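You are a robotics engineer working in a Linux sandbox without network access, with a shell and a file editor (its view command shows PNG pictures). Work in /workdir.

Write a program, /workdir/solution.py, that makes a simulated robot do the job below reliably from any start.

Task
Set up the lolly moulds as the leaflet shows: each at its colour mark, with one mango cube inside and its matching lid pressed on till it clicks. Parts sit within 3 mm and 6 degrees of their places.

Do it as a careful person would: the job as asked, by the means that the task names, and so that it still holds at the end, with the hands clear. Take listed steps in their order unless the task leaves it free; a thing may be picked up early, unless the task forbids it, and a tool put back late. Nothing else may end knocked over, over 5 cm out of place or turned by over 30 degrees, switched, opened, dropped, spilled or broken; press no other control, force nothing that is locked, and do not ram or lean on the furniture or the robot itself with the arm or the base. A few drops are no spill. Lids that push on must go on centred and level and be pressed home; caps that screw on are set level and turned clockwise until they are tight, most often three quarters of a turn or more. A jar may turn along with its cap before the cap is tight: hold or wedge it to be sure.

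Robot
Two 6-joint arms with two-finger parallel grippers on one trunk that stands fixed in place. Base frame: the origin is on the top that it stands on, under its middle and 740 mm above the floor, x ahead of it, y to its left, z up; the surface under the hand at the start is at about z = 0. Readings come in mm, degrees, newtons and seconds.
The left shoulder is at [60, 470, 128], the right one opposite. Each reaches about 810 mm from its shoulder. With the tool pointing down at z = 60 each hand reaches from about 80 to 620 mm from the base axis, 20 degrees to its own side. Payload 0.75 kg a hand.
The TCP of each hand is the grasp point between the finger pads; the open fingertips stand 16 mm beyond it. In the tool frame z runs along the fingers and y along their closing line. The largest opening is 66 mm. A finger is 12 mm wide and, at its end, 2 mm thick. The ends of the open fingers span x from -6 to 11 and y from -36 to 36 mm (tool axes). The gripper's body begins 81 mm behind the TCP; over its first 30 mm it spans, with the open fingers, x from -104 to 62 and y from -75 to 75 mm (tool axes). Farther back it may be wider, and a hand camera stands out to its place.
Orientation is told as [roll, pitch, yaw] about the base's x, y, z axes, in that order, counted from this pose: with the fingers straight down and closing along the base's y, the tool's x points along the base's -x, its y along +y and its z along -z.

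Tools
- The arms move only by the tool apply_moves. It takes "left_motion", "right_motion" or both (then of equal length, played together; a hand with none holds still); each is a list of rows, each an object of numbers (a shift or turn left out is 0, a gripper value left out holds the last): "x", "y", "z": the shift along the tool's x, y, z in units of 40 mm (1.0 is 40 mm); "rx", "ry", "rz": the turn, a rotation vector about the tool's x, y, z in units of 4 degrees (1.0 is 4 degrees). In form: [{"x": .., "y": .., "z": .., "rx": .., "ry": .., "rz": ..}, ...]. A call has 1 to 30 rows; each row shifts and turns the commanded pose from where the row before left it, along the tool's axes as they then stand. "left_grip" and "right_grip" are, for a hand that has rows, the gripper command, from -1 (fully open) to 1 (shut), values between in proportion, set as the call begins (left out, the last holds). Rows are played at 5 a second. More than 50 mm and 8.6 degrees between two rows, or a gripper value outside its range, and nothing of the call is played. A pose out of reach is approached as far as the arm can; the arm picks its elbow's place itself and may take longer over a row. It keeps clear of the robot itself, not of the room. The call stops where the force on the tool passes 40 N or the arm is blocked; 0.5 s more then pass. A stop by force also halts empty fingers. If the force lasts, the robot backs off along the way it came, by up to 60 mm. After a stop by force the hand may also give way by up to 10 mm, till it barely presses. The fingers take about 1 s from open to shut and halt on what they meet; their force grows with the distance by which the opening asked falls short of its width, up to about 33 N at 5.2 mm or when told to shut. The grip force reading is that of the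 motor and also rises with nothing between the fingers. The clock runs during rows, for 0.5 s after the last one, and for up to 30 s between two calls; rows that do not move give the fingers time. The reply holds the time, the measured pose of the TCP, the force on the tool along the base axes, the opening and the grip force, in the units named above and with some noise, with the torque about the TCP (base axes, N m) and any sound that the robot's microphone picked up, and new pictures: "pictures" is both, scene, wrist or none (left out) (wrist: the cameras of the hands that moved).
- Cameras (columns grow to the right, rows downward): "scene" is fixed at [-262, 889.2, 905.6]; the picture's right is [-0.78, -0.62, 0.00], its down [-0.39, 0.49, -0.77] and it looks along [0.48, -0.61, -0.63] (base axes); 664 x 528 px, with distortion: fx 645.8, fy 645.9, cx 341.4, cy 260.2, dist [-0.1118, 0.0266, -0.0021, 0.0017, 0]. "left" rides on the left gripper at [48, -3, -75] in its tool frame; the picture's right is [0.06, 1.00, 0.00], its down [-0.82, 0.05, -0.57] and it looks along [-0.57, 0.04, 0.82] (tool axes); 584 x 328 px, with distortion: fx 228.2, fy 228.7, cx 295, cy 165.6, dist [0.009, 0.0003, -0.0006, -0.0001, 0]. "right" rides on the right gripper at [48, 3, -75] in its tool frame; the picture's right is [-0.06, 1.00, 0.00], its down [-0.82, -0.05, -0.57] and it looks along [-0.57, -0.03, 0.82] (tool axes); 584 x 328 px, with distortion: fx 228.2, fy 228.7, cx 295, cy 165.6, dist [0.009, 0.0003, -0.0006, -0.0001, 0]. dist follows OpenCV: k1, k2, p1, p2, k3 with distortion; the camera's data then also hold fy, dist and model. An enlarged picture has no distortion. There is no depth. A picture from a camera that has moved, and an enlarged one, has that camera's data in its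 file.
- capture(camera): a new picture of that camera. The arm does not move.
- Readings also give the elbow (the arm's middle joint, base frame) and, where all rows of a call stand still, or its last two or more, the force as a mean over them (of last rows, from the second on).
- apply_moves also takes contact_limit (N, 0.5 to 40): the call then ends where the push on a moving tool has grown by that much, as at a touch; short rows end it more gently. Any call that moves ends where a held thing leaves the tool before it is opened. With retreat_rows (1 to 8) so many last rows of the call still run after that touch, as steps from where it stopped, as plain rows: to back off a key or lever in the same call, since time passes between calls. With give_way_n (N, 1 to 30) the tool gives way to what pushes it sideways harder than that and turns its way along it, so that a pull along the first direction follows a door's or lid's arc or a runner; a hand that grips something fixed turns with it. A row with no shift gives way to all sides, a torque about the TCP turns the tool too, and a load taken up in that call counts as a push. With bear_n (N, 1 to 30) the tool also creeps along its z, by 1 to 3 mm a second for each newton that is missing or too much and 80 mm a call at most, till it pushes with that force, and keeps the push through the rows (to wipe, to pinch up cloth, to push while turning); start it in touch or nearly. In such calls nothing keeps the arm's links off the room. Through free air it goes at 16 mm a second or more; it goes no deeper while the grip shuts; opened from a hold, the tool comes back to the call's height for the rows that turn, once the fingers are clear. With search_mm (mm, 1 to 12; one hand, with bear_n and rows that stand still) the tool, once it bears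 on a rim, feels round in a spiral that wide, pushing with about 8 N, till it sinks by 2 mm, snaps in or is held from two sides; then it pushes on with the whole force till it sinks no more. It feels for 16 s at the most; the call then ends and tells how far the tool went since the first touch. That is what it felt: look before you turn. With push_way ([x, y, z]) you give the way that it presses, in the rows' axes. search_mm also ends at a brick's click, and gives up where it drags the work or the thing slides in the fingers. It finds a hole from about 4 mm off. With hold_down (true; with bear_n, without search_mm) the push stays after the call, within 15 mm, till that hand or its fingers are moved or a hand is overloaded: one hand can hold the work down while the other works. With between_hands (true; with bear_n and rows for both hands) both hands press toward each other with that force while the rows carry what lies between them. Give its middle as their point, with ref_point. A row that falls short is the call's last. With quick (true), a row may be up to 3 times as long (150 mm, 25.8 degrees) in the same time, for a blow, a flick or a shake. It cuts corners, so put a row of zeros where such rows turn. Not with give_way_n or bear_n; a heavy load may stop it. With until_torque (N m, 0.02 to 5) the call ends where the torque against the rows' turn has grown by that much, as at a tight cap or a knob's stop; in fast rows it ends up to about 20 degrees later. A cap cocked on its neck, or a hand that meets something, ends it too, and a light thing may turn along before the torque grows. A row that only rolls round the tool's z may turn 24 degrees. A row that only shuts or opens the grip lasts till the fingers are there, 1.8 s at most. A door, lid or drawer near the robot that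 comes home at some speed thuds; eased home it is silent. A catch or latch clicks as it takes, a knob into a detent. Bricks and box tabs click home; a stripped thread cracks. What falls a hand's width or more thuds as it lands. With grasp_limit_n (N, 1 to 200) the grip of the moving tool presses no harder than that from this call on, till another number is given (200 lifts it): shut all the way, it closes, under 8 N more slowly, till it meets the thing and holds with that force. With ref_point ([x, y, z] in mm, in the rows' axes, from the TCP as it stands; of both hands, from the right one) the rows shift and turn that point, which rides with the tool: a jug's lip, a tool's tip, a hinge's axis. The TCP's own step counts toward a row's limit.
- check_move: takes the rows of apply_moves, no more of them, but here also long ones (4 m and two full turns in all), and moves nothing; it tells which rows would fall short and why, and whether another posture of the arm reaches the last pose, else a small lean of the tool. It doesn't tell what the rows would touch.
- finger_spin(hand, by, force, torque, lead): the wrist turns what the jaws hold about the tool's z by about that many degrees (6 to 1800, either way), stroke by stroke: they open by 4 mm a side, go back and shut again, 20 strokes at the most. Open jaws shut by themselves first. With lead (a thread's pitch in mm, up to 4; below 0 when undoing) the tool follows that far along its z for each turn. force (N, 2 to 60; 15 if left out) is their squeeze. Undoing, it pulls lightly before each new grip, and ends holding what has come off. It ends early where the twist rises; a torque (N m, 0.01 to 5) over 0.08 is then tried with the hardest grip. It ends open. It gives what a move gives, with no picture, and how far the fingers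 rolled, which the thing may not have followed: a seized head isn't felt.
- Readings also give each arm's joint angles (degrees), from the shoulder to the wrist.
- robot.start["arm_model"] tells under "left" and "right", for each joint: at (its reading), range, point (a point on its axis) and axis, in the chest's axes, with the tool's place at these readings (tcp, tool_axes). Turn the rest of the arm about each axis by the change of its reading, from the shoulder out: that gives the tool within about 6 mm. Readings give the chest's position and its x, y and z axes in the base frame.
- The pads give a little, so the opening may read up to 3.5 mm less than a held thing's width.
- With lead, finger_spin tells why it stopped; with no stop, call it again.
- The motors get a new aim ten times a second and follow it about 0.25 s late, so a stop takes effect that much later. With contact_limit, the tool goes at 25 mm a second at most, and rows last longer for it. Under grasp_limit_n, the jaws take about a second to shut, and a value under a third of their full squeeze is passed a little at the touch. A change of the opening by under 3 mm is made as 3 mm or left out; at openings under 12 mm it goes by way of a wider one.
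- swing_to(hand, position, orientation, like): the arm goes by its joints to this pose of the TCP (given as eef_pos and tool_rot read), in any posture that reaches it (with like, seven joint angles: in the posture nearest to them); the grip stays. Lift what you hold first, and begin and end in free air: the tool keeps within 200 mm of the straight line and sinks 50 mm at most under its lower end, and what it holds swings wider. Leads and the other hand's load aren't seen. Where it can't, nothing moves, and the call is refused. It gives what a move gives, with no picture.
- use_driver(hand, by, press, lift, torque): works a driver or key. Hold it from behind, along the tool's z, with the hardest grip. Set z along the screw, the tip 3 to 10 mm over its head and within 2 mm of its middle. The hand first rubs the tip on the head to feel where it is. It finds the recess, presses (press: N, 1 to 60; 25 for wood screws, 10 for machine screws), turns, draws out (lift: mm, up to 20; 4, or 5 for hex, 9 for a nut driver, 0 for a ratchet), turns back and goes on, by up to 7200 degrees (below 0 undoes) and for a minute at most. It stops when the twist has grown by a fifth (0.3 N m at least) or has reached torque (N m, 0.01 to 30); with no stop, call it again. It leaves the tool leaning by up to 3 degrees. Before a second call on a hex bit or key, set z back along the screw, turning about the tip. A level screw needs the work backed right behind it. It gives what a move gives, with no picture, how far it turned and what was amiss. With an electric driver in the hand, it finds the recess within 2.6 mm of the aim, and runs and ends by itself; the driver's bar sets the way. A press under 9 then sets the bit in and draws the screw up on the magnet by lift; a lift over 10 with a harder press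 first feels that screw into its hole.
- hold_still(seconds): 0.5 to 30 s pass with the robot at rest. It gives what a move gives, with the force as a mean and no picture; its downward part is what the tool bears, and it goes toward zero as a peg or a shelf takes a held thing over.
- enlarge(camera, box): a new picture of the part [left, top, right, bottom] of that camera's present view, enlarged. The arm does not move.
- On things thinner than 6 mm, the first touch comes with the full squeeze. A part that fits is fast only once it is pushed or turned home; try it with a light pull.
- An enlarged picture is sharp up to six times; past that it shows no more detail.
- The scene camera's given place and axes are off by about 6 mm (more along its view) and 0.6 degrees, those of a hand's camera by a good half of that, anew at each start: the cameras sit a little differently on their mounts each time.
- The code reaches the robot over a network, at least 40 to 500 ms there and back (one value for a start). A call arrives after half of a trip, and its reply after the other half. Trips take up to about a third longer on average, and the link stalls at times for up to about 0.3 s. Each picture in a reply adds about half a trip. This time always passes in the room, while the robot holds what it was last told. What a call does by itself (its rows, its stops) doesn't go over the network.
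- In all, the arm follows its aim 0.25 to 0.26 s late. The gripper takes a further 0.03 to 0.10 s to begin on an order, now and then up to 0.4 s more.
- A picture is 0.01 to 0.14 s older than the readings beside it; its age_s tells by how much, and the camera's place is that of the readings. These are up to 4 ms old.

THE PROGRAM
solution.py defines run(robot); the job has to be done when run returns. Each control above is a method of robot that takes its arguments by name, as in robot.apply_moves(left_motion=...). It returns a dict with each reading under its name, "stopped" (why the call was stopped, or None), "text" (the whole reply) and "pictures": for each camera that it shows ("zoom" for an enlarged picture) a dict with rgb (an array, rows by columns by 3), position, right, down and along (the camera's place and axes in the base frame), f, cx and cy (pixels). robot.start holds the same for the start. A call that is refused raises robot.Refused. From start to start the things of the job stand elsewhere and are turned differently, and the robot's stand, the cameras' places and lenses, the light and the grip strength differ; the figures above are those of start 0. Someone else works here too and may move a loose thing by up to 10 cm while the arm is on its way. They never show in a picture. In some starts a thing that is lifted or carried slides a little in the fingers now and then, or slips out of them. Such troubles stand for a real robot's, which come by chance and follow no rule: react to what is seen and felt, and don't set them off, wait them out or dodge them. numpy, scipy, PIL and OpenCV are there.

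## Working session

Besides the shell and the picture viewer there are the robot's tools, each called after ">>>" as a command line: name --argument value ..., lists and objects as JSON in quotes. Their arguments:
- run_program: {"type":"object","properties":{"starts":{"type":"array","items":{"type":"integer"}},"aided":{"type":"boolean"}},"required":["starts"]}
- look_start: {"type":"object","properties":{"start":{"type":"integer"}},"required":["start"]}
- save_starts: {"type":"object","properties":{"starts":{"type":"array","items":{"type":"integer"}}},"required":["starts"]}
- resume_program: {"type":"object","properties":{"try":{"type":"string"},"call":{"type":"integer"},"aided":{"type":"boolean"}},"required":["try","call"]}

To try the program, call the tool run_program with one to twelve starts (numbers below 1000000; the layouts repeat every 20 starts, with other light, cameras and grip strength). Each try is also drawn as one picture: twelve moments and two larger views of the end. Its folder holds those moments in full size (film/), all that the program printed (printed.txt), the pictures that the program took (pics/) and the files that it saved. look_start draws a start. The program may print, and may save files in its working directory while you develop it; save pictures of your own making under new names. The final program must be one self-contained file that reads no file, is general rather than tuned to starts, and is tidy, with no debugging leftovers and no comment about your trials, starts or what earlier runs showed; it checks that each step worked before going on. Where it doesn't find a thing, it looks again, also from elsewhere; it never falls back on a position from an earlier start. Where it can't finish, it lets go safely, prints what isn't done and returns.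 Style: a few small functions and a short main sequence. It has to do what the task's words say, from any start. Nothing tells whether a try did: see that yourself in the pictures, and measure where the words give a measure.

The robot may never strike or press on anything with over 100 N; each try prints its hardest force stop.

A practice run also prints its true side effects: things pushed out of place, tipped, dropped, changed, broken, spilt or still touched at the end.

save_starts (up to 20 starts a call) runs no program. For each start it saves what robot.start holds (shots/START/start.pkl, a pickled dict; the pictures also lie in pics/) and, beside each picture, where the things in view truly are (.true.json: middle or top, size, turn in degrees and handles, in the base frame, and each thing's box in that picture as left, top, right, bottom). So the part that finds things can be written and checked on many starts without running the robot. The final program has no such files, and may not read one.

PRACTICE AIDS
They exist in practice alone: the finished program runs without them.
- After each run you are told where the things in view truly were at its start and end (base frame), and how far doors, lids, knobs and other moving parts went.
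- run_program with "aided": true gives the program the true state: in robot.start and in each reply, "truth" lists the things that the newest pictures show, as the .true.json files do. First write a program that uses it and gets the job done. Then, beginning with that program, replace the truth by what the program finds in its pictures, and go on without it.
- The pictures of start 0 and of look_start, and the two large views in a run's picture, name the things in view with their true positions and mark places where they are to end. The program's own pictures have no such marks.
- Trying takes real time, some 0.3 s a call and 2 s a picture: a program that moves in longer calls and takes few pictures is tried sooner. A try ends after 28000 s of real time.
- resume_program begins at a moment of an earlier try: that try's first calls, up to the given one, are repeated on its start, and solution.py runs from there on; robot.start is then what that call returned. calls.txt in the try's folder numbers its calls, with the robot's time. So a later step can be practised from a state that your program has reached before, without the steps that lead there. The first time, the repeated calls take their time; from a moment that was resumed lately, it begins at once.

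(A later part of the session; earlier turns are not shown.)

```bash
cd /workdir; cat src/a_geom.py src/b_things.py src/c_view.py
```

```text
"""Sets up the lolly moulds in the leaflet's order: moulds, then mango cubes, then lids.

Each arm first calibrates itself on the stand. All things are then located by fitting their outlines in the
hand cameras' pictures, and each is looked at before it is taken, while it is held and after it is put down.
Lengths are in mm and angles in degrees; a pose is a 4 x 4 matrix.
"""
from itertools import product

import cv2
import numpy as np
from numpy.linalg import inv, norm
from scipy.optimize import least_squares
from scipy.spatial.transform import Rotation

COLOURS = ("green", "orange", "purple")
HOLES = [(x, y, colour) for x, colour in zip((-70, 0, 70), COLOURS) for y in (-35, 35)]


# ---------------------------------------------------------------- geometry

def shift(x=0.0, y=0.0, z=0.0):
    pose = np.eye(4)
    pose[:3, 3] = x, y, z
    return pose


def turn(axis, angle):
    i, j = {"x": (1, 2), "y": (2, 0), "z": (0, 1)}[axis]
    pose, c, s = np.eye(4), np.cos(np.radians(angle)), np.sin(np.radians(angle))
    pose[i, i], pose[i, j], pose[j, i], pose[j, j] = c, -s, s, c
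    return pose


def frame(rotation, position):
    pose = shift(*position)
    pose[:3, :3] = rotation
    return pose


def screw(step):
    """The pose given by a shift and a rotation vector."""
    return frame(Rotation.from_rotvec(step[3:], degrees=True).as_matrix(), step[:3])


def unscrew(pose):
    return np.r_[pose[:3, 3], Rotation.from_matrix(pose[:3, :3]).as_rotvec(degrees=True)]


def placed(pose, points):
    return np.asarray(points, float) @ pose[:3, :3].T + pose[:3, 3]


def heading(vector):
    return np.degrees(np.arctan2(vector[1], vector[0]))


def lean(pose):
    """The angle between the pose's z axis and the vertical."""
    return np.degrees(np.arccos(np.clip(pose[2, 2], -1, 1)))


def apart(a, b):
    return norm((a - b)[:3, 3])


def near(a, b, distance, angle):
    miss = unscrew(inv(a) @ b)
    return norm(miss[:3]) < distance and norm(miss[3:]) < angle


def pointing(azimuth, tilt):
    """A tool that points down, its camera looking toward the azimuth, then tilted that way."""
    return turn("z", azimuth) @ turn("y", 180 - tilt)


def ring(radius, z, x=0, y=0):
    angles = np.radians(np.arange(0, 360, 9))
    return np.c_[x + radius * np.cos(angles), y + radius * np.sin(angles), np.full(len(angles), z)]


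def box(xs, ys, zs):
    return np.array(list(product(xs, ys, zs)), float)



# ---------------------------------------------------------------- the things

# How each kind may rest, the turn after which it looks the same, and its height once it is in the stand.
RESTS = {"stand": [shift()], "mould": [shift(z=3.5)], "cube": [shift(z=16)], "lid": [shift(z=49.5)]}
SYMMETRY = {"stand": 360, "mould": 15, "cube": 90, "lid": 180}
SEAT = {"mould": 7, "cube": 20, "lid": 83}


class Thing:
    """A part of the set. Its origin is its foot; a lid's is under its flange and a cube's in its middle."""

    def __init__(self, kind, colour, rest, pose=None):
        self.kind, self.colour, self.rest, self.pose = kind, colour, rest, pose
        self.hole = self.seen = None

    def middle(self):
        return placed(self.pose, (0, 0, {"stand": 26, "mould": 41, "cube": 0, "lid": 10}[self.kind]))

    def levelled(self):
        return shift(*self.pose[:2, 3]) @ turn("z", heading((self.pose @ inv(self.rest))[:, 0])) @ self.rest

    def parts(self, eye):
        """Convex pieces with their look, in the order in which they cover each other for this eye."""
        c = self.colour
        if self.kind == "stand":
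            plate = box(range(-112, 113, 28), range(-70, 71, 35), [52])
            parts = [(np.r_[plate, plate - (0, 0, 52)], None), (plate, "white")]
            for x, y, mark in HOLES:
                parts += [(ring(21.4, 52, x, y), "dark"), (box((x - 16, x + 16), np.sign(y) * np.r_[60, 68], [52]), mark)]
            return parts
        if self.kind == "mould":
            foot = ring(20.8, 45) if self.hole else ring(19, 0)
            parts = [(np.r_[foot, ring(22, 76)], c), (np.r_[ring(24, 76), ring(24, 82)], c)]
            return parts + [(ring(20, 82), "dark")] * bool(eye[2] > 92)
        if self.kind == "lid":
            profile = [(8.8, 9.5), (12.2, 36), (11, 44), (5.5, 47.5)]
            handle = np.concatenate([box((-x, x), (-5.6, 5.6), [z]) for x, z in profile])
            parts = [(np.r_[ring(27, 0), ring(27, 9.5)], c), (handle, c)]
            return parts if eye[2] > 0 else parts[::-1]
        return [] if self.hole else [(box((-8.2, 8.2), (-8.2, 8.2), (-8, 8)), c)]

    def distance(self, points):
        """Roughly how far the points are from the thing."""
        x, y, z = np.abs((points - self.middle()) @ self.pose[:3, :3]).T
        if self.kind == "stand":
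            return np.max([x - 112, y - 70, z - 26], 0)
        if self.kind == "mould":
            return np.maximum(np.hypot(x, y) - 24, z - 41)
        if self.kind == "lid":
            return np.minimum(np.maximum(np.hypot(x, y) - 27, z - 2), np.max([x - 13, y - 6, z - 38], 0))
        return np.max([x, y, z], 0) - 11


def finger(width, side, margin):
    """The corners of one finger in the tool frame."""
    sections = [(-1, 9, 2, 16 + margin), (-24, 26, 22, -42), (-20, 20, 22, -70)]
    return np.concatenate([box((a - margin, b + margin), side * (width / 2 + np.r_[-margin, thick + margin]), [z])
                           for a, b, thick, z in sections])


def hand(width):
    """Points on the fingers, their rail and the cameras, in the tool frame."""
    fingers = np.r_[finger(width, -1, 0), finger(width, 1, 0)].reshape(2, 3, 4, 3)
    edges = np.linspace(fingers[:, 0], fingers[:, 1], 7).reshape(-1, 3)
    rail = box((-20, 20), range(-75, 76, 15), [-81])
    cameras = [box([x], (-22, 0, 22), [z]) for x, z in ((40, -80), (60, -70), (72, -90), (-50, -88), (-78, -90), (-104, -92), (-120, -116))]
    return np.concatenate([edges, rail, *cameras])


# ---------------------------------------------------------------- seeing

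# Mixes of red, green and blue in which a piece is brighter than its surroundings.
CHANNELS = {"green": (-0.75, 1, -0.5), "purple": (0.3, -1.3, 1), "orange": (1, -1, -0.5), "mango": (0.6, 0.1, -1),
            "white": (0, 0, 1), "dark": (-0.33, -0.33, -0.33), "shade": (0.6, 0.6, 0.6)}
# How far a fit may shift and turn a thing, along and about three axes.
ANY_POSE = (20, 20, 20, 5, 5, 5)
ON_SURFACE = (20, 20, 1.0, 0.15, 0.15, 20)


class View:
    """One picture of a hand camera."""

    def __init__(self, picture, camera, tool, width):
        self.camera, self.eye, self.size = camera, camera[:3, 3], np.array(picture["rgb"].shape[1::-1])
        self.lens = np.array([[picture["f"], 0, picture["cx"]], [0, picture["fy"], picture["cy"]], [0, 0, 1]])
        maps = cv2.initUndistortRectifyMap(self.lens, np.array(picture["dist"], float), None, self.lens, self.size, cv2.CV_32FC1)
        straight = cv2.remap(picture["rgb"].astype(np.float32), *maps, cv2.INTER_CUBIC, borderMode=cv2.BORDER_REPLICATE)
        self.image = cv2.GaussianBlur(straight, (0, 0), 0.7).clip(0)
        self.fingers = np.zeros(self.image.shape[:2], np.uint8)
        for side in (-1, 1):
            corners = self.pixels(placed(tool, finger(width, side, 1.5)))
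            cv2.fillConvexPoly(self.fingers, cv2.convexHull(corners.round().astype(np.int32)), 1)
        r, g, b = np.moveaxis(self.image / (self.image.max(2, keepdims=True) + 8), 2, 0)
        tints = {"green": (g - np.maximum(r, b) - 0.06) / 0.12, "purple": (np.minimum(r, b) - g - 0.03) / 0.1,
                 "orange": np.minimum(r - g - 0.3, r - b - 0.42) / 0.12,
                 "mango": np.minimum(r - b - 0.5, 0.52 - r + g) / 0.1 * (r > g)}
        self.tint = {name: np.clip(tint, 0, 1) for name, tint in tints.items()}

    def pixels(self, points):
        local = (points - self.eye) @ self.camera[:3, :3]
        return local[..., :2] / np.maximum(local[..., 2:], 5) * self.lens.diagonal()[:2] + self.lens[:2, 2]

    def sample(self, image, pixels):
        pixels = pixels.astype(np.float32)
        return cv2.remap(image, pixels[..., 0], pixels[..., 1], cv2.INTER_LINEAR)

    def overlapping(self, thing, others):
        """Those of the others that may touch the thing in the picture."""
        rays = np.array([t.middle() - self.eye for t in (thing, *others)])
        ranges = norm(rays, axis=1)
        cones = np.arcsin(np.minimum([{"stand": 150, "cube": 25}.get(t.kind, 55) for t in (thing, *others)] / ranges, 1))
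        angles = np.arccos(np.clip(rays @ rays[0] / ranges / ranges[0], -1, 1))
        return [t for t, touches in zip(others, (angles < cones + cones[0])[1:]) if touches and t is not thing]

    def draw(self, things):
        """A picture of piece numbers, and for each number its thing, its look and its outline's corners."""
        numbers, pieces = np.zeros(self.fingers.shape, np.int32), [(None, None, None)]
        for thing in sorted(things, key=lambda t: (t.kind != "stand", -norm(t.middle() - self.eye))):
            for corners, look in thing.parts(placed(inv(thing.pose), self.eye)):
                corners = placed(thing.pose, corners)
                corners = corners[(corners - self.eye) @ self.camera[:3, 2] > 15]
                if len(corners) > 2:
                    pixels = self.pixels(corners).astype(np.float32)
                    hull = cv2.convexHull(pixels, returnPoints=False)[:, 0]
                    cv2.fillConvexPoly(numbers, (pixels[hull] * 16).round().astype(np.int32), len(pieces), shift=4)
                    pieces.append((thing, look, corners[np.r_[hull, hull[0]]]))
        numbers[self.fingers > 0] = len(pieces)
        return numbers, pieces + [(None, None, None)]

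    def outline(self, group, others):
        """Points on the visible edges of the group, with their outward normals and the channels that show them."""
        numbers, pieces = self.draw([*group, *(t for t in self.overlapping(group[0], others) if t not in group)])
        found = [(np.zeros((0, 3)), np.zeros((0, 2)), np.zeros(0, "U6"))]
        for number, (thing, look, corners) in enumerate(pieces):
            if thing not in group or look is None:
                continue
            sides = np.diff(self.pixels(corners), axis=0)
            lengths = np.r_[0, np.cumsum(norm(sides, axis=1))]
            spots = np.arange(1, lengths[-1], 2.5)
            nearness = 1 / ((corners - self.eye) @ self.camera[:3, 2])
            points = np.stack([np.interp(spots, lengths, c * nearness) / np.interp(spots, lengths, nearness) for c in corners.T], -1)
            normals = sides[np.searchsorted(lengths, spots) - 1, ::-1] * (1, -1)
            normals /= norm(normals, axis=1, keepdims=True)
            pixels = self.pixels(points)
            inside = ((pixels > 4) & (pixels < self.size - 5)).all(1)
            if thing.kind == "stand" and look not in COLOURS:
                # The plate's edges are sharp only where they hide its sides.
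                downward = ((self.pixels(points - (0, 0, 4)) - pixels) * normals).sum(1)
                inside &= downward * (1 if look == "white" else -1) < 0.7
            points, normals, pixels = points[inside], normals[inside], pixels[inside]
            inner, outer = (numbers[tuple((pixels + d * normals).round().astype(int).T[::-1])] for d in (-1.5, 2.5))
            alike = np.array([piece[1] == look for piece in pieces])[outer]
            own = np.array([piece[0] is thing and thing.kind == "lid" for piece in pieces])[outer]
            keep = (inner == number) & (outer < number) & (own | ~alike)
            found.append((points[keep], normals[keep], np.where(alike, "shade", look)[keep]))
        return map(np.concatenate, zip(*found))

    def edges(self, pixels, normals, looks, reach):
        """How far along each normal the picture has an edge, and how clear it is (0 to 1)."""
        steps = np.arange(-reach - 1, reach + 1.1, 0.5)
        mixes = np.array([CHANNELS[look] for look in looks])
        values = (self.sample(self.image, pixels[:, None] + steps[:, None] * normals[:, None]) * mixes[:, None]).sum(2)
        drop, steps, rows = values[:, :-2] - values[:, 2:], steps[1:-1], np.arange(len(pixels))
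        drop[looks == "shade"] = np.abs(drop[looks == "shade"])
        peak = (drop[:, 1:-1] >= drop[:, :-2]) & (drop[:, 1:-1] >= drop[:, 2:])
        best = np.argmax(drop[:, 1:-1] * peak * np.exp(-0.5 * (steps[1:-1] / reach) ** 2), 1)
        a, b, c = (drop[rows, best + i] for i in range(3))
        offsets = steps[best + 1] + 0.25 * np.clip((a - c) / np.minimum(a - 2 * b + c, -1e-3), -1, 1)
        return offsets, np.clip((b - 1.5) / 6, 0, 1) * peak[rows, best]

    def fit(self, group, others, freedom, reaches, axes=np.eye(4)):
        """Moves the group as one body onto its edges in the picture, seeking them within each reach in turn.

        Returns the share of its outline that lies on edges and the information matrix of its pose.
        """
        lead, axes = group[0], np.kron(np.eye(2), axes[:3, :3])
        prior, moved = axes @ np.diag(np.array(freedom, float) ** -2) @ axes.T, np.zeros(6)
        for reach in reaches:
            points, normals, looks = self.outline(group, others)
            if len(points) < 15:
                return 0.0, prior
            pixels, pivot = self.pixels(points), shift(*lead.middle())
            slack = np.maximum(1, (1.5 if lead.kind == "cube" else 0.6) * self.lens[0, 0] / ((points - self.eye) @ self.camera[:3, 2]))
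            reach = max(reach, 2 * np.median(slack))
            offsets, clear = self.edges(pixels, normals, looks, reach)
            slope = np.stack([((self.pixels(points + 0.1 * e) - pixels) * normals).sum(1) * 10 for e in np.eye(3)], 1)
            slope, step = np.c_[slope, np.radians(np.cross(points - pivot[:3, 3], slope))], np.zeros(6)
            for scale in reach / np.arange(2, 14, 2):
                weighted = slope.T * clear / (1 + ((offsets - slope @ step) / np.maximum(scale, 0.4 * slack)) ** 2) / slack ** 2
                information = weighted @ slope + prior
                step = np.linalg.solve(information, weighted @ offsets - prior @ moved)
            moved += step
            for thing in group:
                thing.pose = pivot @ screw(step) @ inv(pivot) @ thing.pose
        on_edge = (np.abs(offsets - slope @ step) < slack) & (clear > 0.25)
        return on_edge.mean(), information

    def filled(self, thing, others):
        """The share of the thing's coloured pieces that shows their colour, and how much of them is in view."""
        numbers, pieces = self.draw([thing, *self.overlapping(thing, others)])
        own = [(n, look, corners) for n, (owner, look, corners) in enumerate(pieces) if owner is thing and look in self.tint]
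        if not own:
            return 0.0, 0.0
        tints = np.concatenate([self.tint[look][numbers == n] for n, look, _ in own])
        whole = cv2.contourArea(cv2.convexHull(self.pixels(np.concatenate([c for _, _, c in own])).astype(np.float32)))
        inside = sum((numbers == n).sum() for n, piece in enumerate(pieces) if piece[0] is thing)
        return tints.sum() / max(len(tints), 1), inside / max(whole, 1)

    def guesses(self, thing, others, count):
        """The poses at which the thing, resting as it does, would best cover free pixels of its colours."""
        numbers, pieces = self.draw(others)
        free = np.array([owner is None or owner.kind == "stand" for owner, _, _ in pieces[:-1]] + [False])[numbers]
        pieces = [(p[::max(1, len(p) // 11)], look) for p, look in thing.parts((0, 0, 0)) if look in self.tint]
        maps = {look: cv2.GaussianBlur(self.tint[look] * free, (0, 0), 1.5) for _, look in pieces}
        steps = np.arange(-400, 401, 5.0)
        spots = box(self.eye[0] + steps, self.eye[1] + steps, [0])
        pixels = self.pixels(spots + (0, 0, {"cube": 17, "lid": 55}.get(thing.kind, 45)))
        likely = ((pixels > 0) & (pixels < self.size)).all(1) & (norm(spots - self.eye, axis=1) < 560)
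        if thing.kind != "stand":
            likely &= self.sample(maps[thing.colour], pixels[None])[0] > 0.15
        spots = spots[likely]
        if len(spots) == 0:
            return []
        yaws = {"stand": range(0, 360, 5), "mould": [0]}.get(thing.kind, range(0, SYMMETRY[thing.kind], 30))
        rests = [turn("z", yaw) @ thing.rest for yaw in yaws]
        scores = np.zeros((len(rests), len(spots)))
        for (i, rest), (corners, look) in product(enumerate(rests), pieces):
            for scale, weight in ((0.7, 1.0), (2.0, -0.5)):
                points = placed(rest, corners.mean(0) + scale * (corners - corners.mean(0)))
                scores[i] += weight * self.sample(maps[look], self.pixels(spots[:, None] + points)).mean(1) / len(pieces)
        poses = []
        while len(poses) < count and scores.max() > 0.2:
            i, k = np.unravel_index(scores.argmax(), scores.shape)
            poses.append(shift(*spots[k]) @ rests[i])
            scores[:, norm(spots - spots[k], axis=1) < 18] = 0
        return poses
```

```bash
cd /workdir; cat src/d_arm.py src/e_scene.py
```

```text
# ---------------------------------------------------------------- the arms

class Arm:
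    """One arm. Its poses are true ones: the readings, corrected by the calibrated errors."""

    # Expected errors: six joint offsets, the sag of three joints, the camera's shift and turn on its mount.
    SPREAD = np.r_[[2.0] * 6, [0.3] * 3, [3.5] * 3, [0.35] * 3]
    # How far friction lets each joint trail its command, and the torque (N m) that bends it by one degree.
    PLAY = np.array([0.1, 0.55, 0.3, 0, 0, 0])
    STIFFNESS = np.array([1.5, 5.3, 4.5, 1.3, 1.6, 1.0])

    def __init__(self, robot, name):
        self.robot, self.name, self.reply = robot, name, robot.start
        model = robot.start["arm_model"][name]
        joints = np.array([model["point"][i] for i in (1, 3, 5)] + [model["tcp"]])
        self.shoulder = joints[0] + robot.start["chest position"]
        self.links = norm(np.diff(joints, axis=0), axis=1)
        self.errors, self.ways = np.zeros(len(self.SPREAD)), np.zeros(6)
        self.held = self.in_hand = self.mount = None

    def read(self, key):
        return self.reply[f"{self.name}_{key}"]

    def forward(self, q):
        pose = shift(*self.shoulder) @ turn("z", q[0]) @ turn("y", q[1]) @ shift(z=self.links[0]) @ turn("y", q[2])
        return pose @ shift(z=self.links[1]) @ turn("z", q[3]) @ turn("y", q[4]) @ turn("z", q[5]) @ shift(z=self.links[2])

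    def wrist(self, pose):
        return pose[:3, 3] - self.links[2] * pose[:3, 2] - self.shoulder

    def joints(self, pose):
        wrist, (upper, fore, _) = self.wrist(pose), self.links
        bend = np.arccos(np.clip((wrist @ wrist - upper ** 2 - fore ** 2) / (2 * upper * fore), -1, 1))
        slope = heading((wrist[2], norm(wrist[:2]))) - heading((upper + fore * np.cos(bend), fore * np.sin(bend)))
        m = (turn("z", heading(wrist)) @ turn("y", slope + np.degrees(bend))).T @ pose
        return np.array([heading(wrist), slope, np.degrees(bend), heading(m[:, 2]), lean(m), heading((-m[2, 0], m[2, 1]))])

    def bent(self, pose, change):
        q = self.joints(pose)
        return self.forward(q + change) @ inv(self.forward(q)) @ pose

    def corrected(self, pose, errors):
        upper, fore, last = np.sin(np.radians(np.cumsum(self.joints(pose)[[1, 2, 4]])))
        sag = np.array([0, errors[6] * (upper + 0.6 * fore), errors[7] * fore, 0, errors[8] * last, 0])
        return self.bent(pose, errors[:6] + sag)

    def reading(self):
        rotation = Rotation.from_euler("xyz", self.read("tool_rot"), degrees=True).as_matrix()
        return frame(rotation, self.read("eef_pos")) @ pointing(0, 0)

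    def pose(self):
        return self.corrected(self.reading(), self.errors)

    def camera(self, reading, mount, errors):
        return self.corrected(reading, errors) @ mount @ screw(errors[9:])

    def look(self):
        picture = self.robot.capture(camera=self.name)["pictures"][self.name]
        axes = Rotation.from_matrix(np.c_[picture["right"], picture["down"], picture["along"]]).as_matrix()
        reading = self.reading()
        self.mount = inv(reading) @ frame(axes, picture["position"])
        return View(picture, self.camera(reading, self.mount, self.errors), self.pose(), self.read("width"))

    def play(self, rows, grip=None, **options):
        if grip is not None:
            options[f"{self.name}_grip"] = float(np.clip(1 - grip / 33, -1, 1))
        self.reply = self.robot.apply_moves(**{f"{self.name}_motion": rows}, **options)
        return not self.reply["stopped"]

    def move(self, *poses, step=30, **options):
        """Goes straight from pose to pose, taking up the play of each joint that turns back; false if it was stopped."""
        now, last, ways, rows = self.reading(), self.pose(), self.ways, []
        for pose in poses:
            change, last = self.joints(pose) - self.joints(last), pose
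            self.ways = np.where(np.abs(change) > 0.1, np.sign(change), self.ways)
            goal = self.corrected(pose, -self.errors)
            goal = self.bent(goal @ inv(self.corrected(goal, self.errors)) @ pose, (self.ways - ways) * self.PLAY)
            way, spin = goal[:3, 3] - now[:3, 3], unscrew(inv(now) @ goal)[3:]
            count = int(max(norm(way) / step, norm(spin) / 7)) + 1
            for _ in range(count):
                row = np.r_[way @ now[:3, :3], spin] / count
                rows.append(dict(zip(("x", "y", "z", "rx", "ry", "rz"), (row / ((40,) * 3 + (4,) * 3)).tolist())))
                now = now @ screw(row)
        return all(self.play(rows[i:i + 30], **options) for i in range(0, len(rows), 30))

    def advance(self, tool, distances, opening):
        """Goes toward the pose along its fingers in steps, each of which makes up for the error of the one before."""
        return all(self.move(tool @ shift(z=-distance), step=12, grip=opening) for distance in distances)

    def lower(self, tool, *heights):
        """Goes down toward the pose in steps, each of which makes up for the error of the one before."""
        return all(self.move(shift(z=height) @ tool, step=7) for height in heights)

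    def centre(self, tool):
        """Swings the wrist, whose joints have the least play, until the held thing is straight over its goal."""
        for _ in range(3):
            pose = self.pose()
            point, pivot = (pose @ self.in_hand)[:3, 3], self.wrist(pose) + self.shoulder
            miss = ((tool @ self.in_hand)[:3, 3] - point)[:2]
            if norm(miss) < 0.8:
                break
            x, y = np.degrees(miss / (pivot - point)[2])
            self.move(shift(*pivot) @ turn("x", y) @ turn("y", -x) @ shift(*-pivot) @ pose)

    def push(self, tool, force):
        """Aims past the pose by as much as the joints bend when the held thing presses straight down with the force."""
        pose = shift(z=(self.pose() - tool)[2, 3]) @ tool
        levers = np.degrees([((self.bent(pose, joint) - pose) @ self.in_hand)[2, 3] for joint in np.eye(6)]) / 1000
        return self.move(self.bent(pose, (self.read("ft_force")[2] - force) * levers / self.STIFFNESS), step=5)

    def lift(self, height):
        return self.move(self.within_reach(shift(z=height) @ self.pose()), step=12)

    def within_reach(self, pose, limit=596):
        """The pose, drawn in level toward the shoulder as far as the arm needs."""
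        wrist = self.wrist(pose)
        excess = max(0, 1 - np.sqrt(max(limit ** 2 - wrist[2] ** 2, 0)) / norm(wrist[:2]))
        return shift(*(-excess * wrist[:2])) @ pose

    def raised(self, pose):
        """The pose, lifted until the hand and what it holds pass over everything on the table."""
        points = hand(self.read("width"))
        if self.held:
            points = np.r_[points, placed(self.in_hand, [(0, 0, -40 * (self.held.kind == "lid") - 10)])]
        return self.within_reach(shift(z=max(0, 145 - placed(pose, points)[:, 2].min())) @ pose)

    def travel(self, goal, **options):
        """Goes over the things to the goal. The tool turns as the joints would turn it, so none runs into its limit."""
        start = self.pose()
        if near(start, goal, 25, 20):
            return self.move(goal, **options)
        up, over = self.raised(start), self.raised(goal)
        a, b = self.joints(up), self.joints(over)
        count = int(max(apart(up, over) / 30, norm(b - a) / 8)) + 1
        route = [self.raised(frame(self.forward(a + f * (b - a))[:3, :3], (up + f * (over - up))[:3, 3]))
                 for f in np.arange(1, count + 1) / count]
        return self.move(up, *route, goal, **options)

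    def park(self):
        rest = shift(230, self.shoulder[1] * 1.1, 230) @ pointing(0, 0)
        return near(self.pose(), rest, 40, 20) or self.travel(rest)


# ---------------------------------------------------------------- what is on the table

# Each kind and colour of part, and how many there are of it.
PARTS = {("stand", "white"): 1, **{(kind, colour): 2 for kind in ("mould", "lid") for colour in COLOURS}, ("cube", "mango"): 6}


class Scene:
    """What is known of the things on the table."""

    def __init__(self):
        self.things = []

    @property
    def stand(self):
        return next((t for t in self.things if t.kind == "stand"), None)

    def missing(self):
        return [part for part, count in PARTS.items() if sum((t.kind, t.colour) == part for t in self.things) < count]

    def seat(self, hole, kind):
        return self.stand.pose @ shift(hole[0], hole[1], SEAT[kind])

    def locate(self, view, thing):
        """Fits the thing to the picture. If it isn't there, it keeps its pose and false is returned."""
        group = [thing] + [t for t in self.things if t.hole and thing is self.stand]
        before, reset = [t.pose for t in group], thing.levelled() @ inv(thing.pose)
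        for t in group:
            t.pose = reset @ t.pose
        view.fit(group, self.things, ON_SURFACE, (10, 8, 6, 4, 3))
        if thing.kind in ("lid", "cube"):
            trials = [Thing(thing.kind, thing.colour, thing.rest, shift(*thing.middle()) @ turn("z", yaw) @ shift(*-thing.middle()) @ thing.pose)
                      for yaw in range(0, SYMMETRY[thing.kind], 15)]
            others = [t for t in self.things if t is not thing]
            thing.pose = max(trials, key=lambda t: view.fit([t], others, (1, 1, 0.1, 0.1, 0.1, 8), (3, 0))[0]).pose
        score = view.fit(group, self.things, ON_SURFACE, (3, 0, 0))[0]
        if score > (0.5 if thing.kind == "stand" else 0.6) and (len(group) > 1 or view.filled(thing, self.things)[0] > 0.45):
            thing.seen = view
            return True
        for t, pose in zip(group, before):
            t.pose = pose
        return False

    def discover(self, view):
        for kind, colour in self.missing():
            for rest in RESTS[kind]:
                for pose in view.guesses(Thing(kind, colour, rest), self.things, 8):
                    thing = Thing(kind, colour, rest, pose)
                    free = lambda: all(t.distance(thing.middle()[None])[0] > 5 for t in self.things)
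                    if free() and self.locate(view, thing) and free() and (kind == "stand" or view.filled(thing, self.things)[1] > 0.5):
                        self.things.append(thing)

    def update(self, view, held=None):
        """Checks the loose things that the picture should show, and takes in those that it shows anew."""
        doubted = []
        for thing in [t for t in self.things if t.kind != "stand" and not t.hole and t is not held]:
            colour, visible = view.filled(thing, self.things)
            if visible > 0.55 and (colour < 0.4 or norm(thing.middle() - view.eye) < 220) and not self.locate(view, thing):
                doubted.append(thing)
        self.things = [t for t in self.things if t not in doubted]
        self.discover(view)
        self.things += [t for t in doubted if view.filled(t, self.things)[0] > 0.4
                        and all(norm(t.middle() - other.middle()) > 35 for other in self.things)]
```

```bash
cd /workdir; cat src/f_plan.py src/g_steps.py
```

```text
# ---------------------------------------------------------------- choosing how to take and put a thing

TILTS = (0, 12, 24, 34, 42, 49, 56, -15, -30)
PAD = shift(x=-4, z=-8)  # from the middle of the finger pads to the TCP
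BACK = shift(z=-70)  # from a grasp to where the hand looks before it
RISE = {"mould": 72, "cube": 25, "lid": 53}  # from a thing's place up to where it is aimed


def grips(kind):
    """The ways to hold a thing: the tool's pose in its frame, the width held, and a cost."""
    if kind == "mould":
        return [(shift(z=66) @ pointing(0, tilt) @ PAD, 44, 0) for tilt in TILTS]
    if kind == "cube":
        return [(shift(z=4) @ pointing(0, tilt) @ PAD, 18, 0) for tilt in (0, 20)]
    return [(shift(z=z) @ pointing(side, tilt) @ PAD, width, cost) for tilt in TILTS
            for side, z, width, cost in ((0, 26, 12, 0), (90, 34, 24, 15))]


def effort(arm, tool, opening, obstacles, via):
    """How awkward it is for the arm to work at this pose and at the one that it comes by."""
    reach = max(norm(arm.wrist(tool)), norm(arm.wrist(via)))
    if reach > 602:
        return np.inf
    q = np.abs([arm.joints(tool), arm.joints(via)])
    slack = min(((175, 84, 168, 175, 126, 175) - q).min(), q[:, 4].min() - 5)
    if slack < 3:
        return np.inf
    points = np.concatenate([placed(tool + f * (via - tool), hand(opening)) for f in (0, 0.25, 0.5)])
    gap = min([t.distance(points).min() for t in obstacles if norm(t.middle() - tool[:3, 3]) < 330] + [points[:, 2].min() + 2])
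    leaflet = (points[:, 0] - 0.55 * points[:, 2] - 480).max()
    cost = max(0, reach - 575) ** 2 / 25 + max(0, 15 - slack) ** 2 / 8 + max(0, 10 - gap) ** 2 + max(0, leaflet) / 2
    return cost + (180 - lean(tool)) / 4 + (q[0, 3] + q[0, 5]) / 40 if gap > 0 else np.inf


def easiest(arm, tools, opening, obstacles, via):
    """The cost and the pose of the best of these tool poses. The one that the hand is at is preferred."""
    now = arm.pose()
    costs = [effort(arm, tool, opening, obstacles, via(tool)) - 6 * near(now, via(tool), 40, 7) for tool in tools]
    return min(costs), tools[int(np.argmin(costs))]


def best_put(scene, arm, kind, hole, in_hand, width):
    seat = scene.seat(hole, kind)
    if kind == "cube":
        tools = [shift(*seat[:2, 3], 94 + abs(tilt) / 12) @ pointing(azimuth, tilt) @ shift(*-in_hand[:3, 3])
                 for tilt in TILTS for azimuth in range(0, 360, 15)]
    else:
        tools = [seat @ turn("z", yaw) @ inv(in_hand) for yaw in range(0, 360, SYMMETRY[kind])]
    obstacles = [t for t in scene.things if t.hole != hole and t is not arm.held]
    return easiest(arm, tools, width + 12, obstacles, lambda tool: shift(z=RISE[kind]) @ tool)


def best_take(scene, arms, kind, hole):
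    """The arm, the thing, the tool's pose, the grip and its width with which the hole is served best, or None."""
    best = (np.inf, None)
    things = [t for t in scene.things if t.kind == kind and not t.hole and t.colour in (hole[2], "mango")]
    for arm, (grip, width, extra) in product(arms, grips(kind)):
        put = None
        for thing in things:
            tools = [thing.pose @ turn("z", yaw) @ grip for yaw in range(0, 360, SYMMETRY[kind])]
            cost, tool = easiest(arm, tools, width + 18, [t for t in scene.things if t is not thing], lambda tool: tool @ BACK)
            if cost + extra - 6 < best[0]:
                put = best_put(scene, arm, kind, hole, inv(grip), width)[0] if put is None else put
                if cost + extra + put < best[0]:
                    best = cost + extra + put, (arm, thing, tool, grip, width)
    return best[1]


# ---------------------------------------------------------------- looking round

SPOTS = [(x, y) for x in (330, 200, 470) for y in (-40, 130, -210, 300, -380, 450, -540)]


def survey_pose(arm, x, y, swing=0, tilt=0, back=150):
    """A pose from which the camera has this spot of the table in the clear part of its picture."""
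    pose = shift(x, y, 50) @ pointing(heading((x, y) - arm.shoulder[:2]) + swing, tilt) @ shift(z=-back)
    return arm.within_reach(shift(z=max(0, 175 - pose[2, 3])) @ pose, 585)


def go(arms, arm, pose, **options):
    """Sends one arm to the pose, the other being out of its way."""
    for other in arms:
        if other is not arm:
            other.park()
    return arm.travel(pose, **options)


def search(scene, arms, kinds, around):
    """Looks over the table, nearest spots first, until no thing of these kinds is missing."""
    for x, y in sorted(SPOTS, key=lambda spot: norm(np.subtract(spot, around))):
        if not any(kind in kinds for kind, _ in scene.missing()):
            return True
        arm = arms[int(y < 0)]
        go(arms, arm, survey_pose(arm, x, y, back=180))
        scene.update(arm.look())
    return not any(kind in kinds for kind, _ in scene.missing())


def adjust(arms, shots, stand):
    """Finds the arms' errors and the stand's pose that explain the shots best; returns each shot's miss."""
    n = len(Arm.SPREAD)

    def misses(x):
        pose, found = shift(x[-3], x[-2]) @ turn("z", x[-1]), []
        for arm, reading, mount, seen, weight in shots:
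            now = arm.camera(reading, mount, x[arms.index(arm) * n:][:n] * Arm.SPREAD) @ seen
            found.append(weight @ np.r_[(now - pose)[:3, 3], unscrew(now @ inv(pose))[3:]])
        return np.array(found)

    x = np.r_[np.concatenate([arm.errors / Arm.SPREAD for arm in arms]), stand.pose[:2, 3], heading(stand.pose[:, 0])]
    x = least_squares(lambda x: np.r_[misses(x).ravel(), x[:-3]], x, loss="soft_l1", f_scale=2.5).x
    for arm, errors in zip(arms, x[:-3].reshape(2, n)):
        arm.errors = errors * Arm.SPREAD
    stand.pose = shift(x[-3], x[-2]) @ turn("z", x[-1])
    return norm(misses(x), axis=1)


def calibrate(arms, stand):
    """Lets each hand camera see the stand from all round, which tells how far the arm's readings are off."""
    shots = []
    for arm in arms[::-1]:
        for swing, tilt in ((0, 0), (-70, 10), (-140, -15), (-140, -45), (-30, 45), (30, 25), (70, 10), (140, -15), (140, -45), (0, 50)):
            go(arms, arm, survey_pose(arm, *stand.pose[:2, 3], swing, tilt, 130))
            view = arm.look()
            seen = Thing("stand", "white", stand.rest)
            for seen.pose in [stand.pose] + view.guesses(seen, [], 4):
                score, information = view.fit([seen], [], ANY_POSE, (10, 10, 8, 6, 5, 4, 3, 3, 0, 0))
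                if score > 0.5 and view.filled(seen, [])[0] > 0.4:
                    spread = inv(information) * 2 + np.diag([0.2] * 3 + [0.08] * 3) ** 2
                    shots.append((arm, arm.reading(), arm.mount, inv(view.camera) @ seen.pose, inv(np.linalg.cholesky(spread))))
                    misses = adjust(arms, shots, stand)
                    break
    while shots and misses.max() > 6:
        del shots[misses.argmax()]
        misses = adjust(arms, shots, stand)
    return all(sum(shot[0] is arm for shot in shots) >= 7 for arm in arms)


# ---------------------------------------------------------------- taking and putting

def approach(scene, arms, kind, hole):
    """Brings a hand before a thing that suits the hole, until a look from there confirms the plan."""
    view = None
    for _ in range(6):
        plan = best_take(scene, arms, kind, hole)
        if plan is None:
            search(scene, arms, [kind], scene.stand.pose[:2, 3])
            continue
        arm, thing, tool, _, width = plan
        if view and thing.seen is view and near(arm.pose(), tool @ BACK, 15, 16):
            return plan
        go(arms, arm, tool @ BACK, grip=66)
        view = arm.look()
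        scene.update(view)


def take(scene, arm, thing, tool, grip, width):
    """Closes the hand on the thing and lifts it; false if the thing has gone, or the hand met it or lost it."""
    before = thing.middle()
    if arm.advance(tool, (52, 38), width + 18) and scene.locate(arm.look(), thing) and norm(thing.middle() - before) < 10:
        tool = shift(*(thing.middle() - before)) @ tool
        if arm.advance(tool, (24, 14, 6, 0), width + 18):
            arm.play([{}] * 4, grip=0, grasp_limit_n=4 if thing.kind == "cube" else 200)
            if abs(arm.read("width") - width) < 6:
                arm.held, arm.in_hand = thing, inv(arm.pose()) @ tool @ inv(grip)
                arm.lift(45)
                measure_held(scene, arm, arm.look())
                return True
            arm.play([{}] * 2, grip=width + 18)
    arm.move(tool @ BACK)
    return False


def measure_held(scene, arm, view):
    """Finds how the thing sits in the fingers. It may have slid or swung about the line on which they close."""
    thing, tool, fits = arm.held, arm.pose(), []
    for freedom, reaches in (((3, 2, 3, 0.4, 0.4, 1), (6, 4, 3, 3, 0)), ((10, 2, 10, 1, 10, 3), (16, 10, 6, 4, 3, 0))):
        thing.pose = tool @ arm.in_hand
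        fits.append((view.fit([thing], scene.things, freedom, reaches, tool)[0] - 0.15 * len(fits), thing.pose))
    score, pose = max(fits, key=lambda fit: fit[0])
    if score > 0.5:
        arm.in_hand = inv(tool) @ pose
    thing.pose = tool @ arm.in_hand
    return score > 0.5


def lookout(arm, pose):
    """The pose itself or, where its camera would look past the stand, one with the wrist pitched down."""
    tilt = -np.degrees(np.arcsin(pose[2, 0]))
    return pose if tilt < 28 else arm.raised(pose @ shift(z=-arm.links[2]) @ turn("y", tilt - 15) @ shift(z=arm.links[2]))


def aim(scene, arm, hole):
    """Brings the held thing over its place, until a look from there confirms the aim. Returns the tool's goal."""
    kind, seen = arm.held.kind, False
    for _ in range(5):
        if arm.read("width") < 7:
            return None
        cost, tool = best_put(scene, arm, kind, hole, arm.in_hand, arm.read("width"))
        over = shift(z=RISE[kind]) @ tool
        if seen and near(arm.pose(), lookout(arm, over), 25, 20):
            return tool if arm.travel(over) else None
        seen = False
        if arm.travel(lookout(arm, over)):
            view = arm.look()
            arm.held.pose = arm.pose() @ arm.in_hand
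            seen = scene.locate(view, scene.stand)
            measure_held(scene, arm, view)


def press(arm, tool):
    """Presses the held lid ever harder until it clicks, then takes the load off again."""
    for force in (12, 20, 27, 33, 35):
        if "snap" in arm.reply["text"] or (arm.pose() - tool)[2, 3] < -7 or not arm.push(tool, force):
            break
    clicked = "snap" in arm.reply["text"]
    arm.push(tool, 4)
    return clicked


def put(arm, tool):
    """Lowers the held thing to its place; false if it didn't get there."""
    kind = arm.held.kind
    above, inside = {"mould": ((62, 55, 49), (39, 26, 13, 2)), "cube": ((15, 7), (0,)), "lid": ((38, 26, 17, 10), (5, 0))}[kind]
    if not arm.lower(tool, *above):
        return False
    arm.centre(tool)
    for height in inside:
        if "snap" in arm.reply["text"]:
            break
        if not arm.lower(tool, height) or (arm.pose() - tool)[2, 3] > height + 9:
            return False
    return press(arm, tool) if kind == "lid" else arm.read("width") > 7


def let_go(arm):
    arm.play([{}] * 4, grip=arm.read("width") + (7 if arm.held.kind == "cube" else 14))
    arm.held = None
    arm.lift(35)
    arm.move(arm.within_reach(arm.pose() @ shift(z=-55)), grip=66)


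def top_view(arm, spot):
    """A pose from which the camera looks straight down on the spot."""
    azimuth = heading(spot[:2] - arm.shoulder[:2])
    poses = [shift(*spot[:2], 255) @ pointing(azimuth + swing, -32) @ shift(-48, 0, 75) for swing in (-150, -120, -90, 90, 120, 150)]
    return easiest(arm, poses, 66, [], lambda pose: pose)[1]


def check(scene, arm, thing):
    arm.travel(top_view(arm, thing.middle()))
    view = arm.look()
    scene.locate(view, scene.stand)
    seen = Thing(thing.kind, thing.colour, thing.rest, thing.pose)
    seen.hole = thing.hole
    if thing.kind == "cube":
        return True
    score = view.fit([seen], [t for t in scene.things if t is not thing], (2, 2, 5, 0.3, 0.3, 15), (6, 4, 3, 3, 0))[0]
    return score, view.filled(thing, scene.things), unscrew(inv(thing.pose) @ seen.pose)


def serve(scene, arms, kind, hole):
    """Fetches a thing of this kind and puts it at the hole."""
    plan = approach(scene, arms, kind, hole)
    if plan is None or not take(scene, *plan):
        return False
    arm, thing, source, grip = plan[:4]
    for _ in range(4):
        tool = aim(scene, arm, hole)
        if tool is None:
            break
        if put(arm, tool):
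            let_go(arm)
            thing.hole, thing.pose = hole, scene.seat(hole, kind)
            return check(scene, arm, thing)
        arm.lift(RISE[kind] - (arm.pose() - tool)[2, 3])
    if arm.read("width") > 7:
        arm.travel(shift(z=50) @ source)
        arm.lower(source, 42, 30, 15, 2)
    let_go(arm)
    thing.pose = source @ inv(grip)
    return False


def run(robot):
    scene, arms = Scene(), [Arm(robot, "left"), Arm(robot, "right")]
    search(scene, arms, ["stand"], (330, -40))
    calibrate(arms, scene.stand)
    scene.things = [scene.stand]
    search(scene, arms, ["mould", "cube"], (280, 300))
    for kind, arm in (("mould", arms[0]), ("cube", arms[0]), ("lid", arms[1])):
        search(scene, arms, [kind], (330, 0.7 * arm.shoulder[1]))
        for hole in sorted(HOLES, key=lambda hole: -norm(scene.seat(hole, kind)[:3, 3] - arm.shoulder)):
            if not any(serve(scene, arms, kind, hole) for _ in range(3)):
                print(f"Not done: the {kind} at a {hole[2]} mark and what follows it.")
                return
    for arm in arms:
        arm.park()
```

```bash
cd /workdir; cat dev/wrap.py; cat dev/lib.py dev/sum.sh dev/lg.sh dev/show.py dev/crop.py; cat /tmp/x2.py; cat /tmp/ev.py; ls runs | tail -30
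```

```text
# ======== dev tracing (not part of the final program)
import pickle as _pk, time as _time, traceback as _tb
np.set_printoptions(precision=1, suppress=True, linewidth=250)
_LOG = open("log.txt", "w"); _VIEWS = []; _S = {"calls": 0}
def _log(*a):
    print(f"[{_S['calls']}]", *a, file=_LOG, flush=True)
def _fmt(x):
    if isinstance(x, Thing): return f"{x.colour[0]}{x.kind}@{x.middle().round()}"
    if isinstance(x, Arm): return x.name
    if isinstance(x, np.ndarray) and x.shape == (4, 4): return f"<{x[:3,3]} az{heading(-x[:,0]):.0f} t{180-lean(x):.0f}>"
    if isinstance(x, (Scene, View)): return ""
    if isinstance(x, (tuple, list)): return "(" + " ".join(_fmt(y) for y in x) + ")"
    if isinstance(x, float): return f"{x:.2f}"
    return str(x)
def _trace(name):
    f = globals().get(name)
    if f is None: return
    def g(*a, **k):
        r = f(*a, **k); _log(name, _fmt([x for x in a if not isinstance(x, (list, Scene, View))]), "->", _fmt(r)); return r
    globals()[name] = g
for _n in ("search", "calibrate", "approach", "take", "aim", "put", "serve", "best_take", "press", "check", "holds_cube", "set_down", "let_go"): _trace(_n)
_adj = adjust
def adjust(arms, shots, stand):
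    r = _adj(arms, shots, stand)
    if len(shots) >= 17: _log("adjust", len(shots), r.max().round(1), unscrew(stand.pose))
    return r
_mh = measure_held
def measure_held(scene, arm, view, *a):
    b = arm.in_hand; r = _mh(scene, arm, view, *a); d = arm.in_hand
    m = placed(inv(arm.held.pose), arm.held.middle()) if arm.held else np.zeros(3)
    _log("held", r, "moved in tool axes", placed(d, m) - placed(b, m), unscrew(d @ inv(b))[3:]); return r
_loc = Scene.locate
def _locate(self, view, thing, *a, **k):
    b = thing.pose; r = _loc(self, view, thing, *a, **k)
    if thing.kind == "stand" and thing in self.things: _log("stand", r, (thing.pose - b)[:3, 3], round(unscrew(thing.pose @ inv(b))[5], 2))
    return r
Scene.locate = _locate
_upd = Scene.update
def _update(self, view, *a, **k):
    b = {t: t.middle() for t in self.things}; _upd(self, view, *a, **k)
    ch = ["-" + _fmt(t) for t in b if t not in self.things] + ["+" + _fmt(t) for t in self.things if t not in b]
    ch += [f"~{_fmt(t)}{t.middle()-b[t]}" for t in self.things if t in b and norm(t.middle() - b[t]) > 3]
    if ch: _log("update", *ch)
Scene.update = _update
_vi = View.__init__
def _vinit(self, picture, *a): _vi(self, picture, *a); self.picture = picture
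View.__init__ = _vinit
_put = put
def put(arm, tool, *a):
    _S["goal"] = tool
    try: return _put(arm, tool, *a)
    finally: _S.pop("goal")
_look = Arm.look
def _snap():
    if _VIEWS and "scene" in _S: _VIEWS[-1]["things"] = [(t.kind, t.colour, t.rest, t.pose, t.hole) for t in _S["scene"].things]
def _lookw(self):
    v = _look(self); _S["calls"] += 1
    _VIEWS.append(dict(call=_S["calls"], arm=self.name, picture={k: x for k, x in v.picture.items() if k != "rgb"}, camera=v.camera, tool=self.pose(), width=self.read("width"), in_hand=self.in_hand if self.held else None, truth=_S.get("truth"), tag=_S.pop("tag", None), reading=self.reading()))
    _snap(); _VIEWS[-1]["before"] = _VIEWS[-1].get("things"); _S["fresh"] = True
    _log("look", len(_VIEWS) - 1, self.name, _fmt(self.pose())); return v
Arm.look = _lookw
_play = Arm.play
def _playw(self, rows, grip=None, **o):
    if _S.pop("fresh", 0): _snap()
    r = _play(self, rows, grip, **o); _S["calls"] += 1; p = self.reply
    extra = [l for l in p["text"].split("\n") if not l.startswith(("left", "right", "chest", "t:")) and l.strip()]
    where = _fmt(self.pose())
    if "goal" in _S: where = f"d{((self.pose() - _S['goal']) @ self.in_hand)[:3, 3]} r{unscrew(self.pose() @ inv(_S['goal']))[3:]}"
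    _log(f"  {self.name[0]} n{len(rows)} {where} F{np.array(self.read('ft_force'))} w{self.read('width')}/{self.read('gripper_force')}", "" if grip is None else f"g{grip:.0f}", {k: _fmt(x) for k, x in o.items()} or "", "STOP " + p["stopped"] if p["stopped"] else "", *extra)
    return r
Arm.play = _playw
_si = Scene.__init__
def _sinit(self, *a): _si(self, *a); _S["scene"] = self
Scene.__init__ = _sinit
_ai = Arm.__init__
def _ainit(self, *a): _ai(self, *a); _S[self.name] = self
Arm.__init__ = _ainit
_run = run
class _Robot:
    def __init__(self, r): self._r = r
    def __getattr__(self, n): return getattr(self._r, n)
    def capture(self, **k):
        p = self._r.capture(**k); _S["truth"] = p.get("truth"); return p
def run(robot):
    robot = _Robot(robot)
    t0 = _time.time(); c0 = _time.process_time()
    try: _run(robot)
    except Exception: _log(_tb.format_exc()); print(_tb.format_exc()[-600:])
    _snap(); _pk.dump(dict(views=_VIEWS, errors={n: _S[n].errors for n in ("left", "right")}), open("views.pkl", "wb"))
    print(f"calls {_S['calls']} looks {len(_VIEWS)} real {_time.time()-t0:.0f} cpu {_time.process_time()-c0:.0f}")
import glob,sys,pickle,json,time,os
exec(''.join(open(f).read() for f in sorted(glob.glob('/workdir/src/[a-z]_*.py'))))
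sys.path.insert(0,'/workdir/dev')
from mont import mont
np.set_printoptions(precision=1,suppress=True,linewidth=200)
def overlay(v,groups,others,k=2,gamma=.8):
    im=cv2.resize((255*(v.image[...,::-1].clip(0,255)/255.)**gamma).astype(np.uint8),None,fx=k,fy=k,interpolation=cv2.INTER_CUBIC)
    for g in groups:
        P,n,l=v.outline(g,others)
        if len(P)==0: continue
        u=v.pixels(P);o,c=v.edges(u,n,l,2)
        for a,b,d in zip(u,o,c): cv2.circle(im,tuple(np.round((a+.5)*k-.5).astype(int)),1 if k>1 else 0,(255,255,0) if abs(b)<1 and d>.25 else (0,0,255),-1)
    return im
def mkview(p,cam,fing):
    v=View(p,cam,cam@shift(z=-1e4),66);v.fingers=fing;return v
#!/bin/bash
for r in /workdir/runs/$1*; do echo "== $(basename $r) $(head -3 $r/printed.txt | tr '\n' ' ')"; grep -E "STOP|serve.*False|press.*False|put.*False|take.*False|held False|stand False|Trace|thud|check.*False|aim.*None|best_take.*None" $r/log.txt | sed -E 's/<[^>]*>//g; s/  +/ /g' | cut -c1-${3:-130} | head -${2:-10}; done
#!/bin/bash
# lg.sh run from to
awk -F'[][]' -v a=$2 -v b=$3 '$2>=a && $2<=b' /workdir/runs/$1/log.txt | sed -E 's/(left|right) joints allow[^]]*\]//; s/  +/ /g; s/grasp_limit_n/lim/' | cut -c1-${4:-190}
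# show.py run out cols scale look... : overlays of what the program believed after each look
exec(open('/workdir/dev/lib.py').read())
def load(run):
    D=pickle.load(open(f'/workdir/runs/{run}/views.pkl','rb'))
    fs=[f for f in sorted(glob.glob(f'/workdir/runs/{run}/pics/*.png'),key=lambda f:int(os.path.basename(f).split('_')[0])) if not os.path.basename(f).startswith('000') and f.endswith(('left.png','right.png'))]
    for d,f in zip(D['views'],fs[-len(D['views']):]): d['file']=f
    return D
def view(d):
    return View(dict(d['picture'],rgb=np.ascontiguousarray(cv2.imread(d['file'])[...,::-1])),d['camera'],d['tool'],d['width'])
def things(d,key='things'):
    out=[]
    for k,c,r,p,h in d.get(key) or []:
        t=Thing(k,c,r,p);t.hole=h;out.append(t)
    return out
if __name__=='__main__':
    D=load(sys.argv[1]);ims=[]
    for a in sys.argv[4:]:
        d=D['views'][int(a.rstrip('r'))];v=view(d);T=things(d)
        im=overlay(v,[[t] for t in T] if not a.endswith('r') else [],T,2);cv2.putText(im,a,(6,40),0,1.2,(0,0,255),3);ims.append(im)
    mont(ims,int(sys.argv[2]),'/tmp/z.png',float(sys.argv[3]))
# crop.py cols run:call ... : zoomed crop round the held thing, with the belief after the look
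exec(open('/workdir/dev/show.py').read().split("if __name__")[0])
ims=[];C={}
for a in sys.argv[2:]:
    r,c=a.split(':');D=C.get(r) or C.setdefault(r,load(r));d=[x for x in D['views'] if x['call']==int(c.rstrip('r'))][0]
    v=view(d);T=things(d);h=min(T,key=lambda t:norm(t.middle()-d['tool'][:3,3]))
    im=overlay(v,[] if c.endswith('r') else [[t] for t in T],T,3)[:560,500:1300].copy();cv2.putText(im,a[4:],(6,30),0,.9,(0,0,255),2);ims.append(im)
mont(ims,int(sys.argv[1]),'/tmp/z.png',0.75)

_put2 = put
def put(arm, tool):
    kind = arm.held.kind; hole = _S["hole"]
    def shot(tag):
        _S["tag"] = (tag, kind, hole, tool); arm.held.pose = arm.pose() @ arm.in_hand; arm.look()
    if kind != "cube" and _S.get("last") != (kind, hole):
        _S["last"] = (kind, hole)
        over = shift(z=RISE[kind]) @ tool; L = arm.links[2]; tilt = -np.degrees(np.arcsin(over[2, 0]))
        pitched = lambda t: over @ shift(z=-L) @ turn("y", tilt - t) @ shift(z=L)
        back = over[:3, 0] * (1, 1, 0); back /= norm(back)
        shot("over")
        for tag, pose in (("raised", arm.raised(over)), ("p10", arm.raised(pitched(min(tilt, 10)))), ("p-12", arm.raised(shift(*(-60 * back)) @ pitched(-12)))):
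            if tag == "p10" and tilt < 15: continue
            arm.travel(pose); shot(tag)
        arm.travel(over)
        cen = arm.centre
        def centre(t): cen(t); shot("gate")
        arm.centre = centre
        try: return _put2(arm, tool)
        finally: del arm.centre
    return _put2(arm, tool)
_aim2 = aim
def aim(scene, arm, hole):
    _S["hole"] = hole; return _aim2(scene, arm, hole)
exec(open('/workdir/dev/show.py').read().split("if __name__")[0])
NAME={'mould':'lolly mould','lid':'stick lid'}
def tr(d):
    t=d['truth'];return t['things'] if isinstance(t,dict) else t
def cases(runs):
    for r in runs:
        D=load(r);V=D['views']
        for i,g in enumerate(V):
            if not g['tag'] or g['tag'][0]!='gate': continue
            _,kind,hole,tool=g['tag'];j=i-1;S={}
            while V[j]['tag'] and V[j]['tag'][0]!='gate': S[V[j]['tag'][0]]=V[j];j-=1
            if not S: continue
            S['aim']=V[j]
            k=j
            while V[k-1]['in_hand'] is not None: k-=1
            S['lift']=V[k];S['gate']=g
            hp=(g['tool']@g['in_hand'])[:3,3]
            c=[t for t in tr(g) if t['name']==NAME[kind]]
            if not c: continue
            h=min(c,key=lambda t:norm(np.array(t['centre'])-hp-(0,0,41 if kind=='mould' else 5.5)))
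            allt=[t for d in S.values() if d is not S['lift'] for t in tr(d)]
            st=[t for t in allt if t['name']=='lolly stand']
            if not st: continue
            st=st[-1];tgt=placed(shift(*st['centre'][:2])@turn('z',st['yaw']),(hole[0],hole[1],0))[:2]
            if kind=='lid':
                m=[t for t in allt if t['name']=='lolly mould' and norm(np.array(t['centre'][:2])-tgt)<8]
                if m: tgt=np.array(m[-1]['centre'][:2])
            yield r,kind,hole,S,np.array(h['centre']),tgt,h
if __name__=='__main__':
  for r,kind,hole,S,hc,tgt,h in cases(sorted(os.path.basename(x) for x in glob.glob('/workdir/runs/013*'))):
    g=S['gate'];tool=g['tag'][3];mid=(0,0,41) if kind=='mould' else (0,0,5.5)
    pred=placed(g['tool']@g['in_hand'],mid)-placed(tool@g['in_hand'],mid)
    true=hc-np.r_[tgt,48 if kind=='mould' else 89]
    az=heading(-tool[:,0]);R=turn('z',-az)[:3,:3]
    print(r[4:],kind,f"t{180-lean(tool):.0f} w{g['width']:.0f} err",R@(true-pred),'true',R@true,'tilt',h['tilt'])
002_start1
003_start14
004_start4
004_start7
005_start16
005_start2
006_start14
007_start3
008_start14
008_start3
009_start3
010_start3
011_start14
011_start3
012_start12
012_start16
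012_start3
012_start5
012_start6
012_start8
013_start1
013_start12
013_start15
013_start16
013_start18
013_start6
013_start8
013_start9
```

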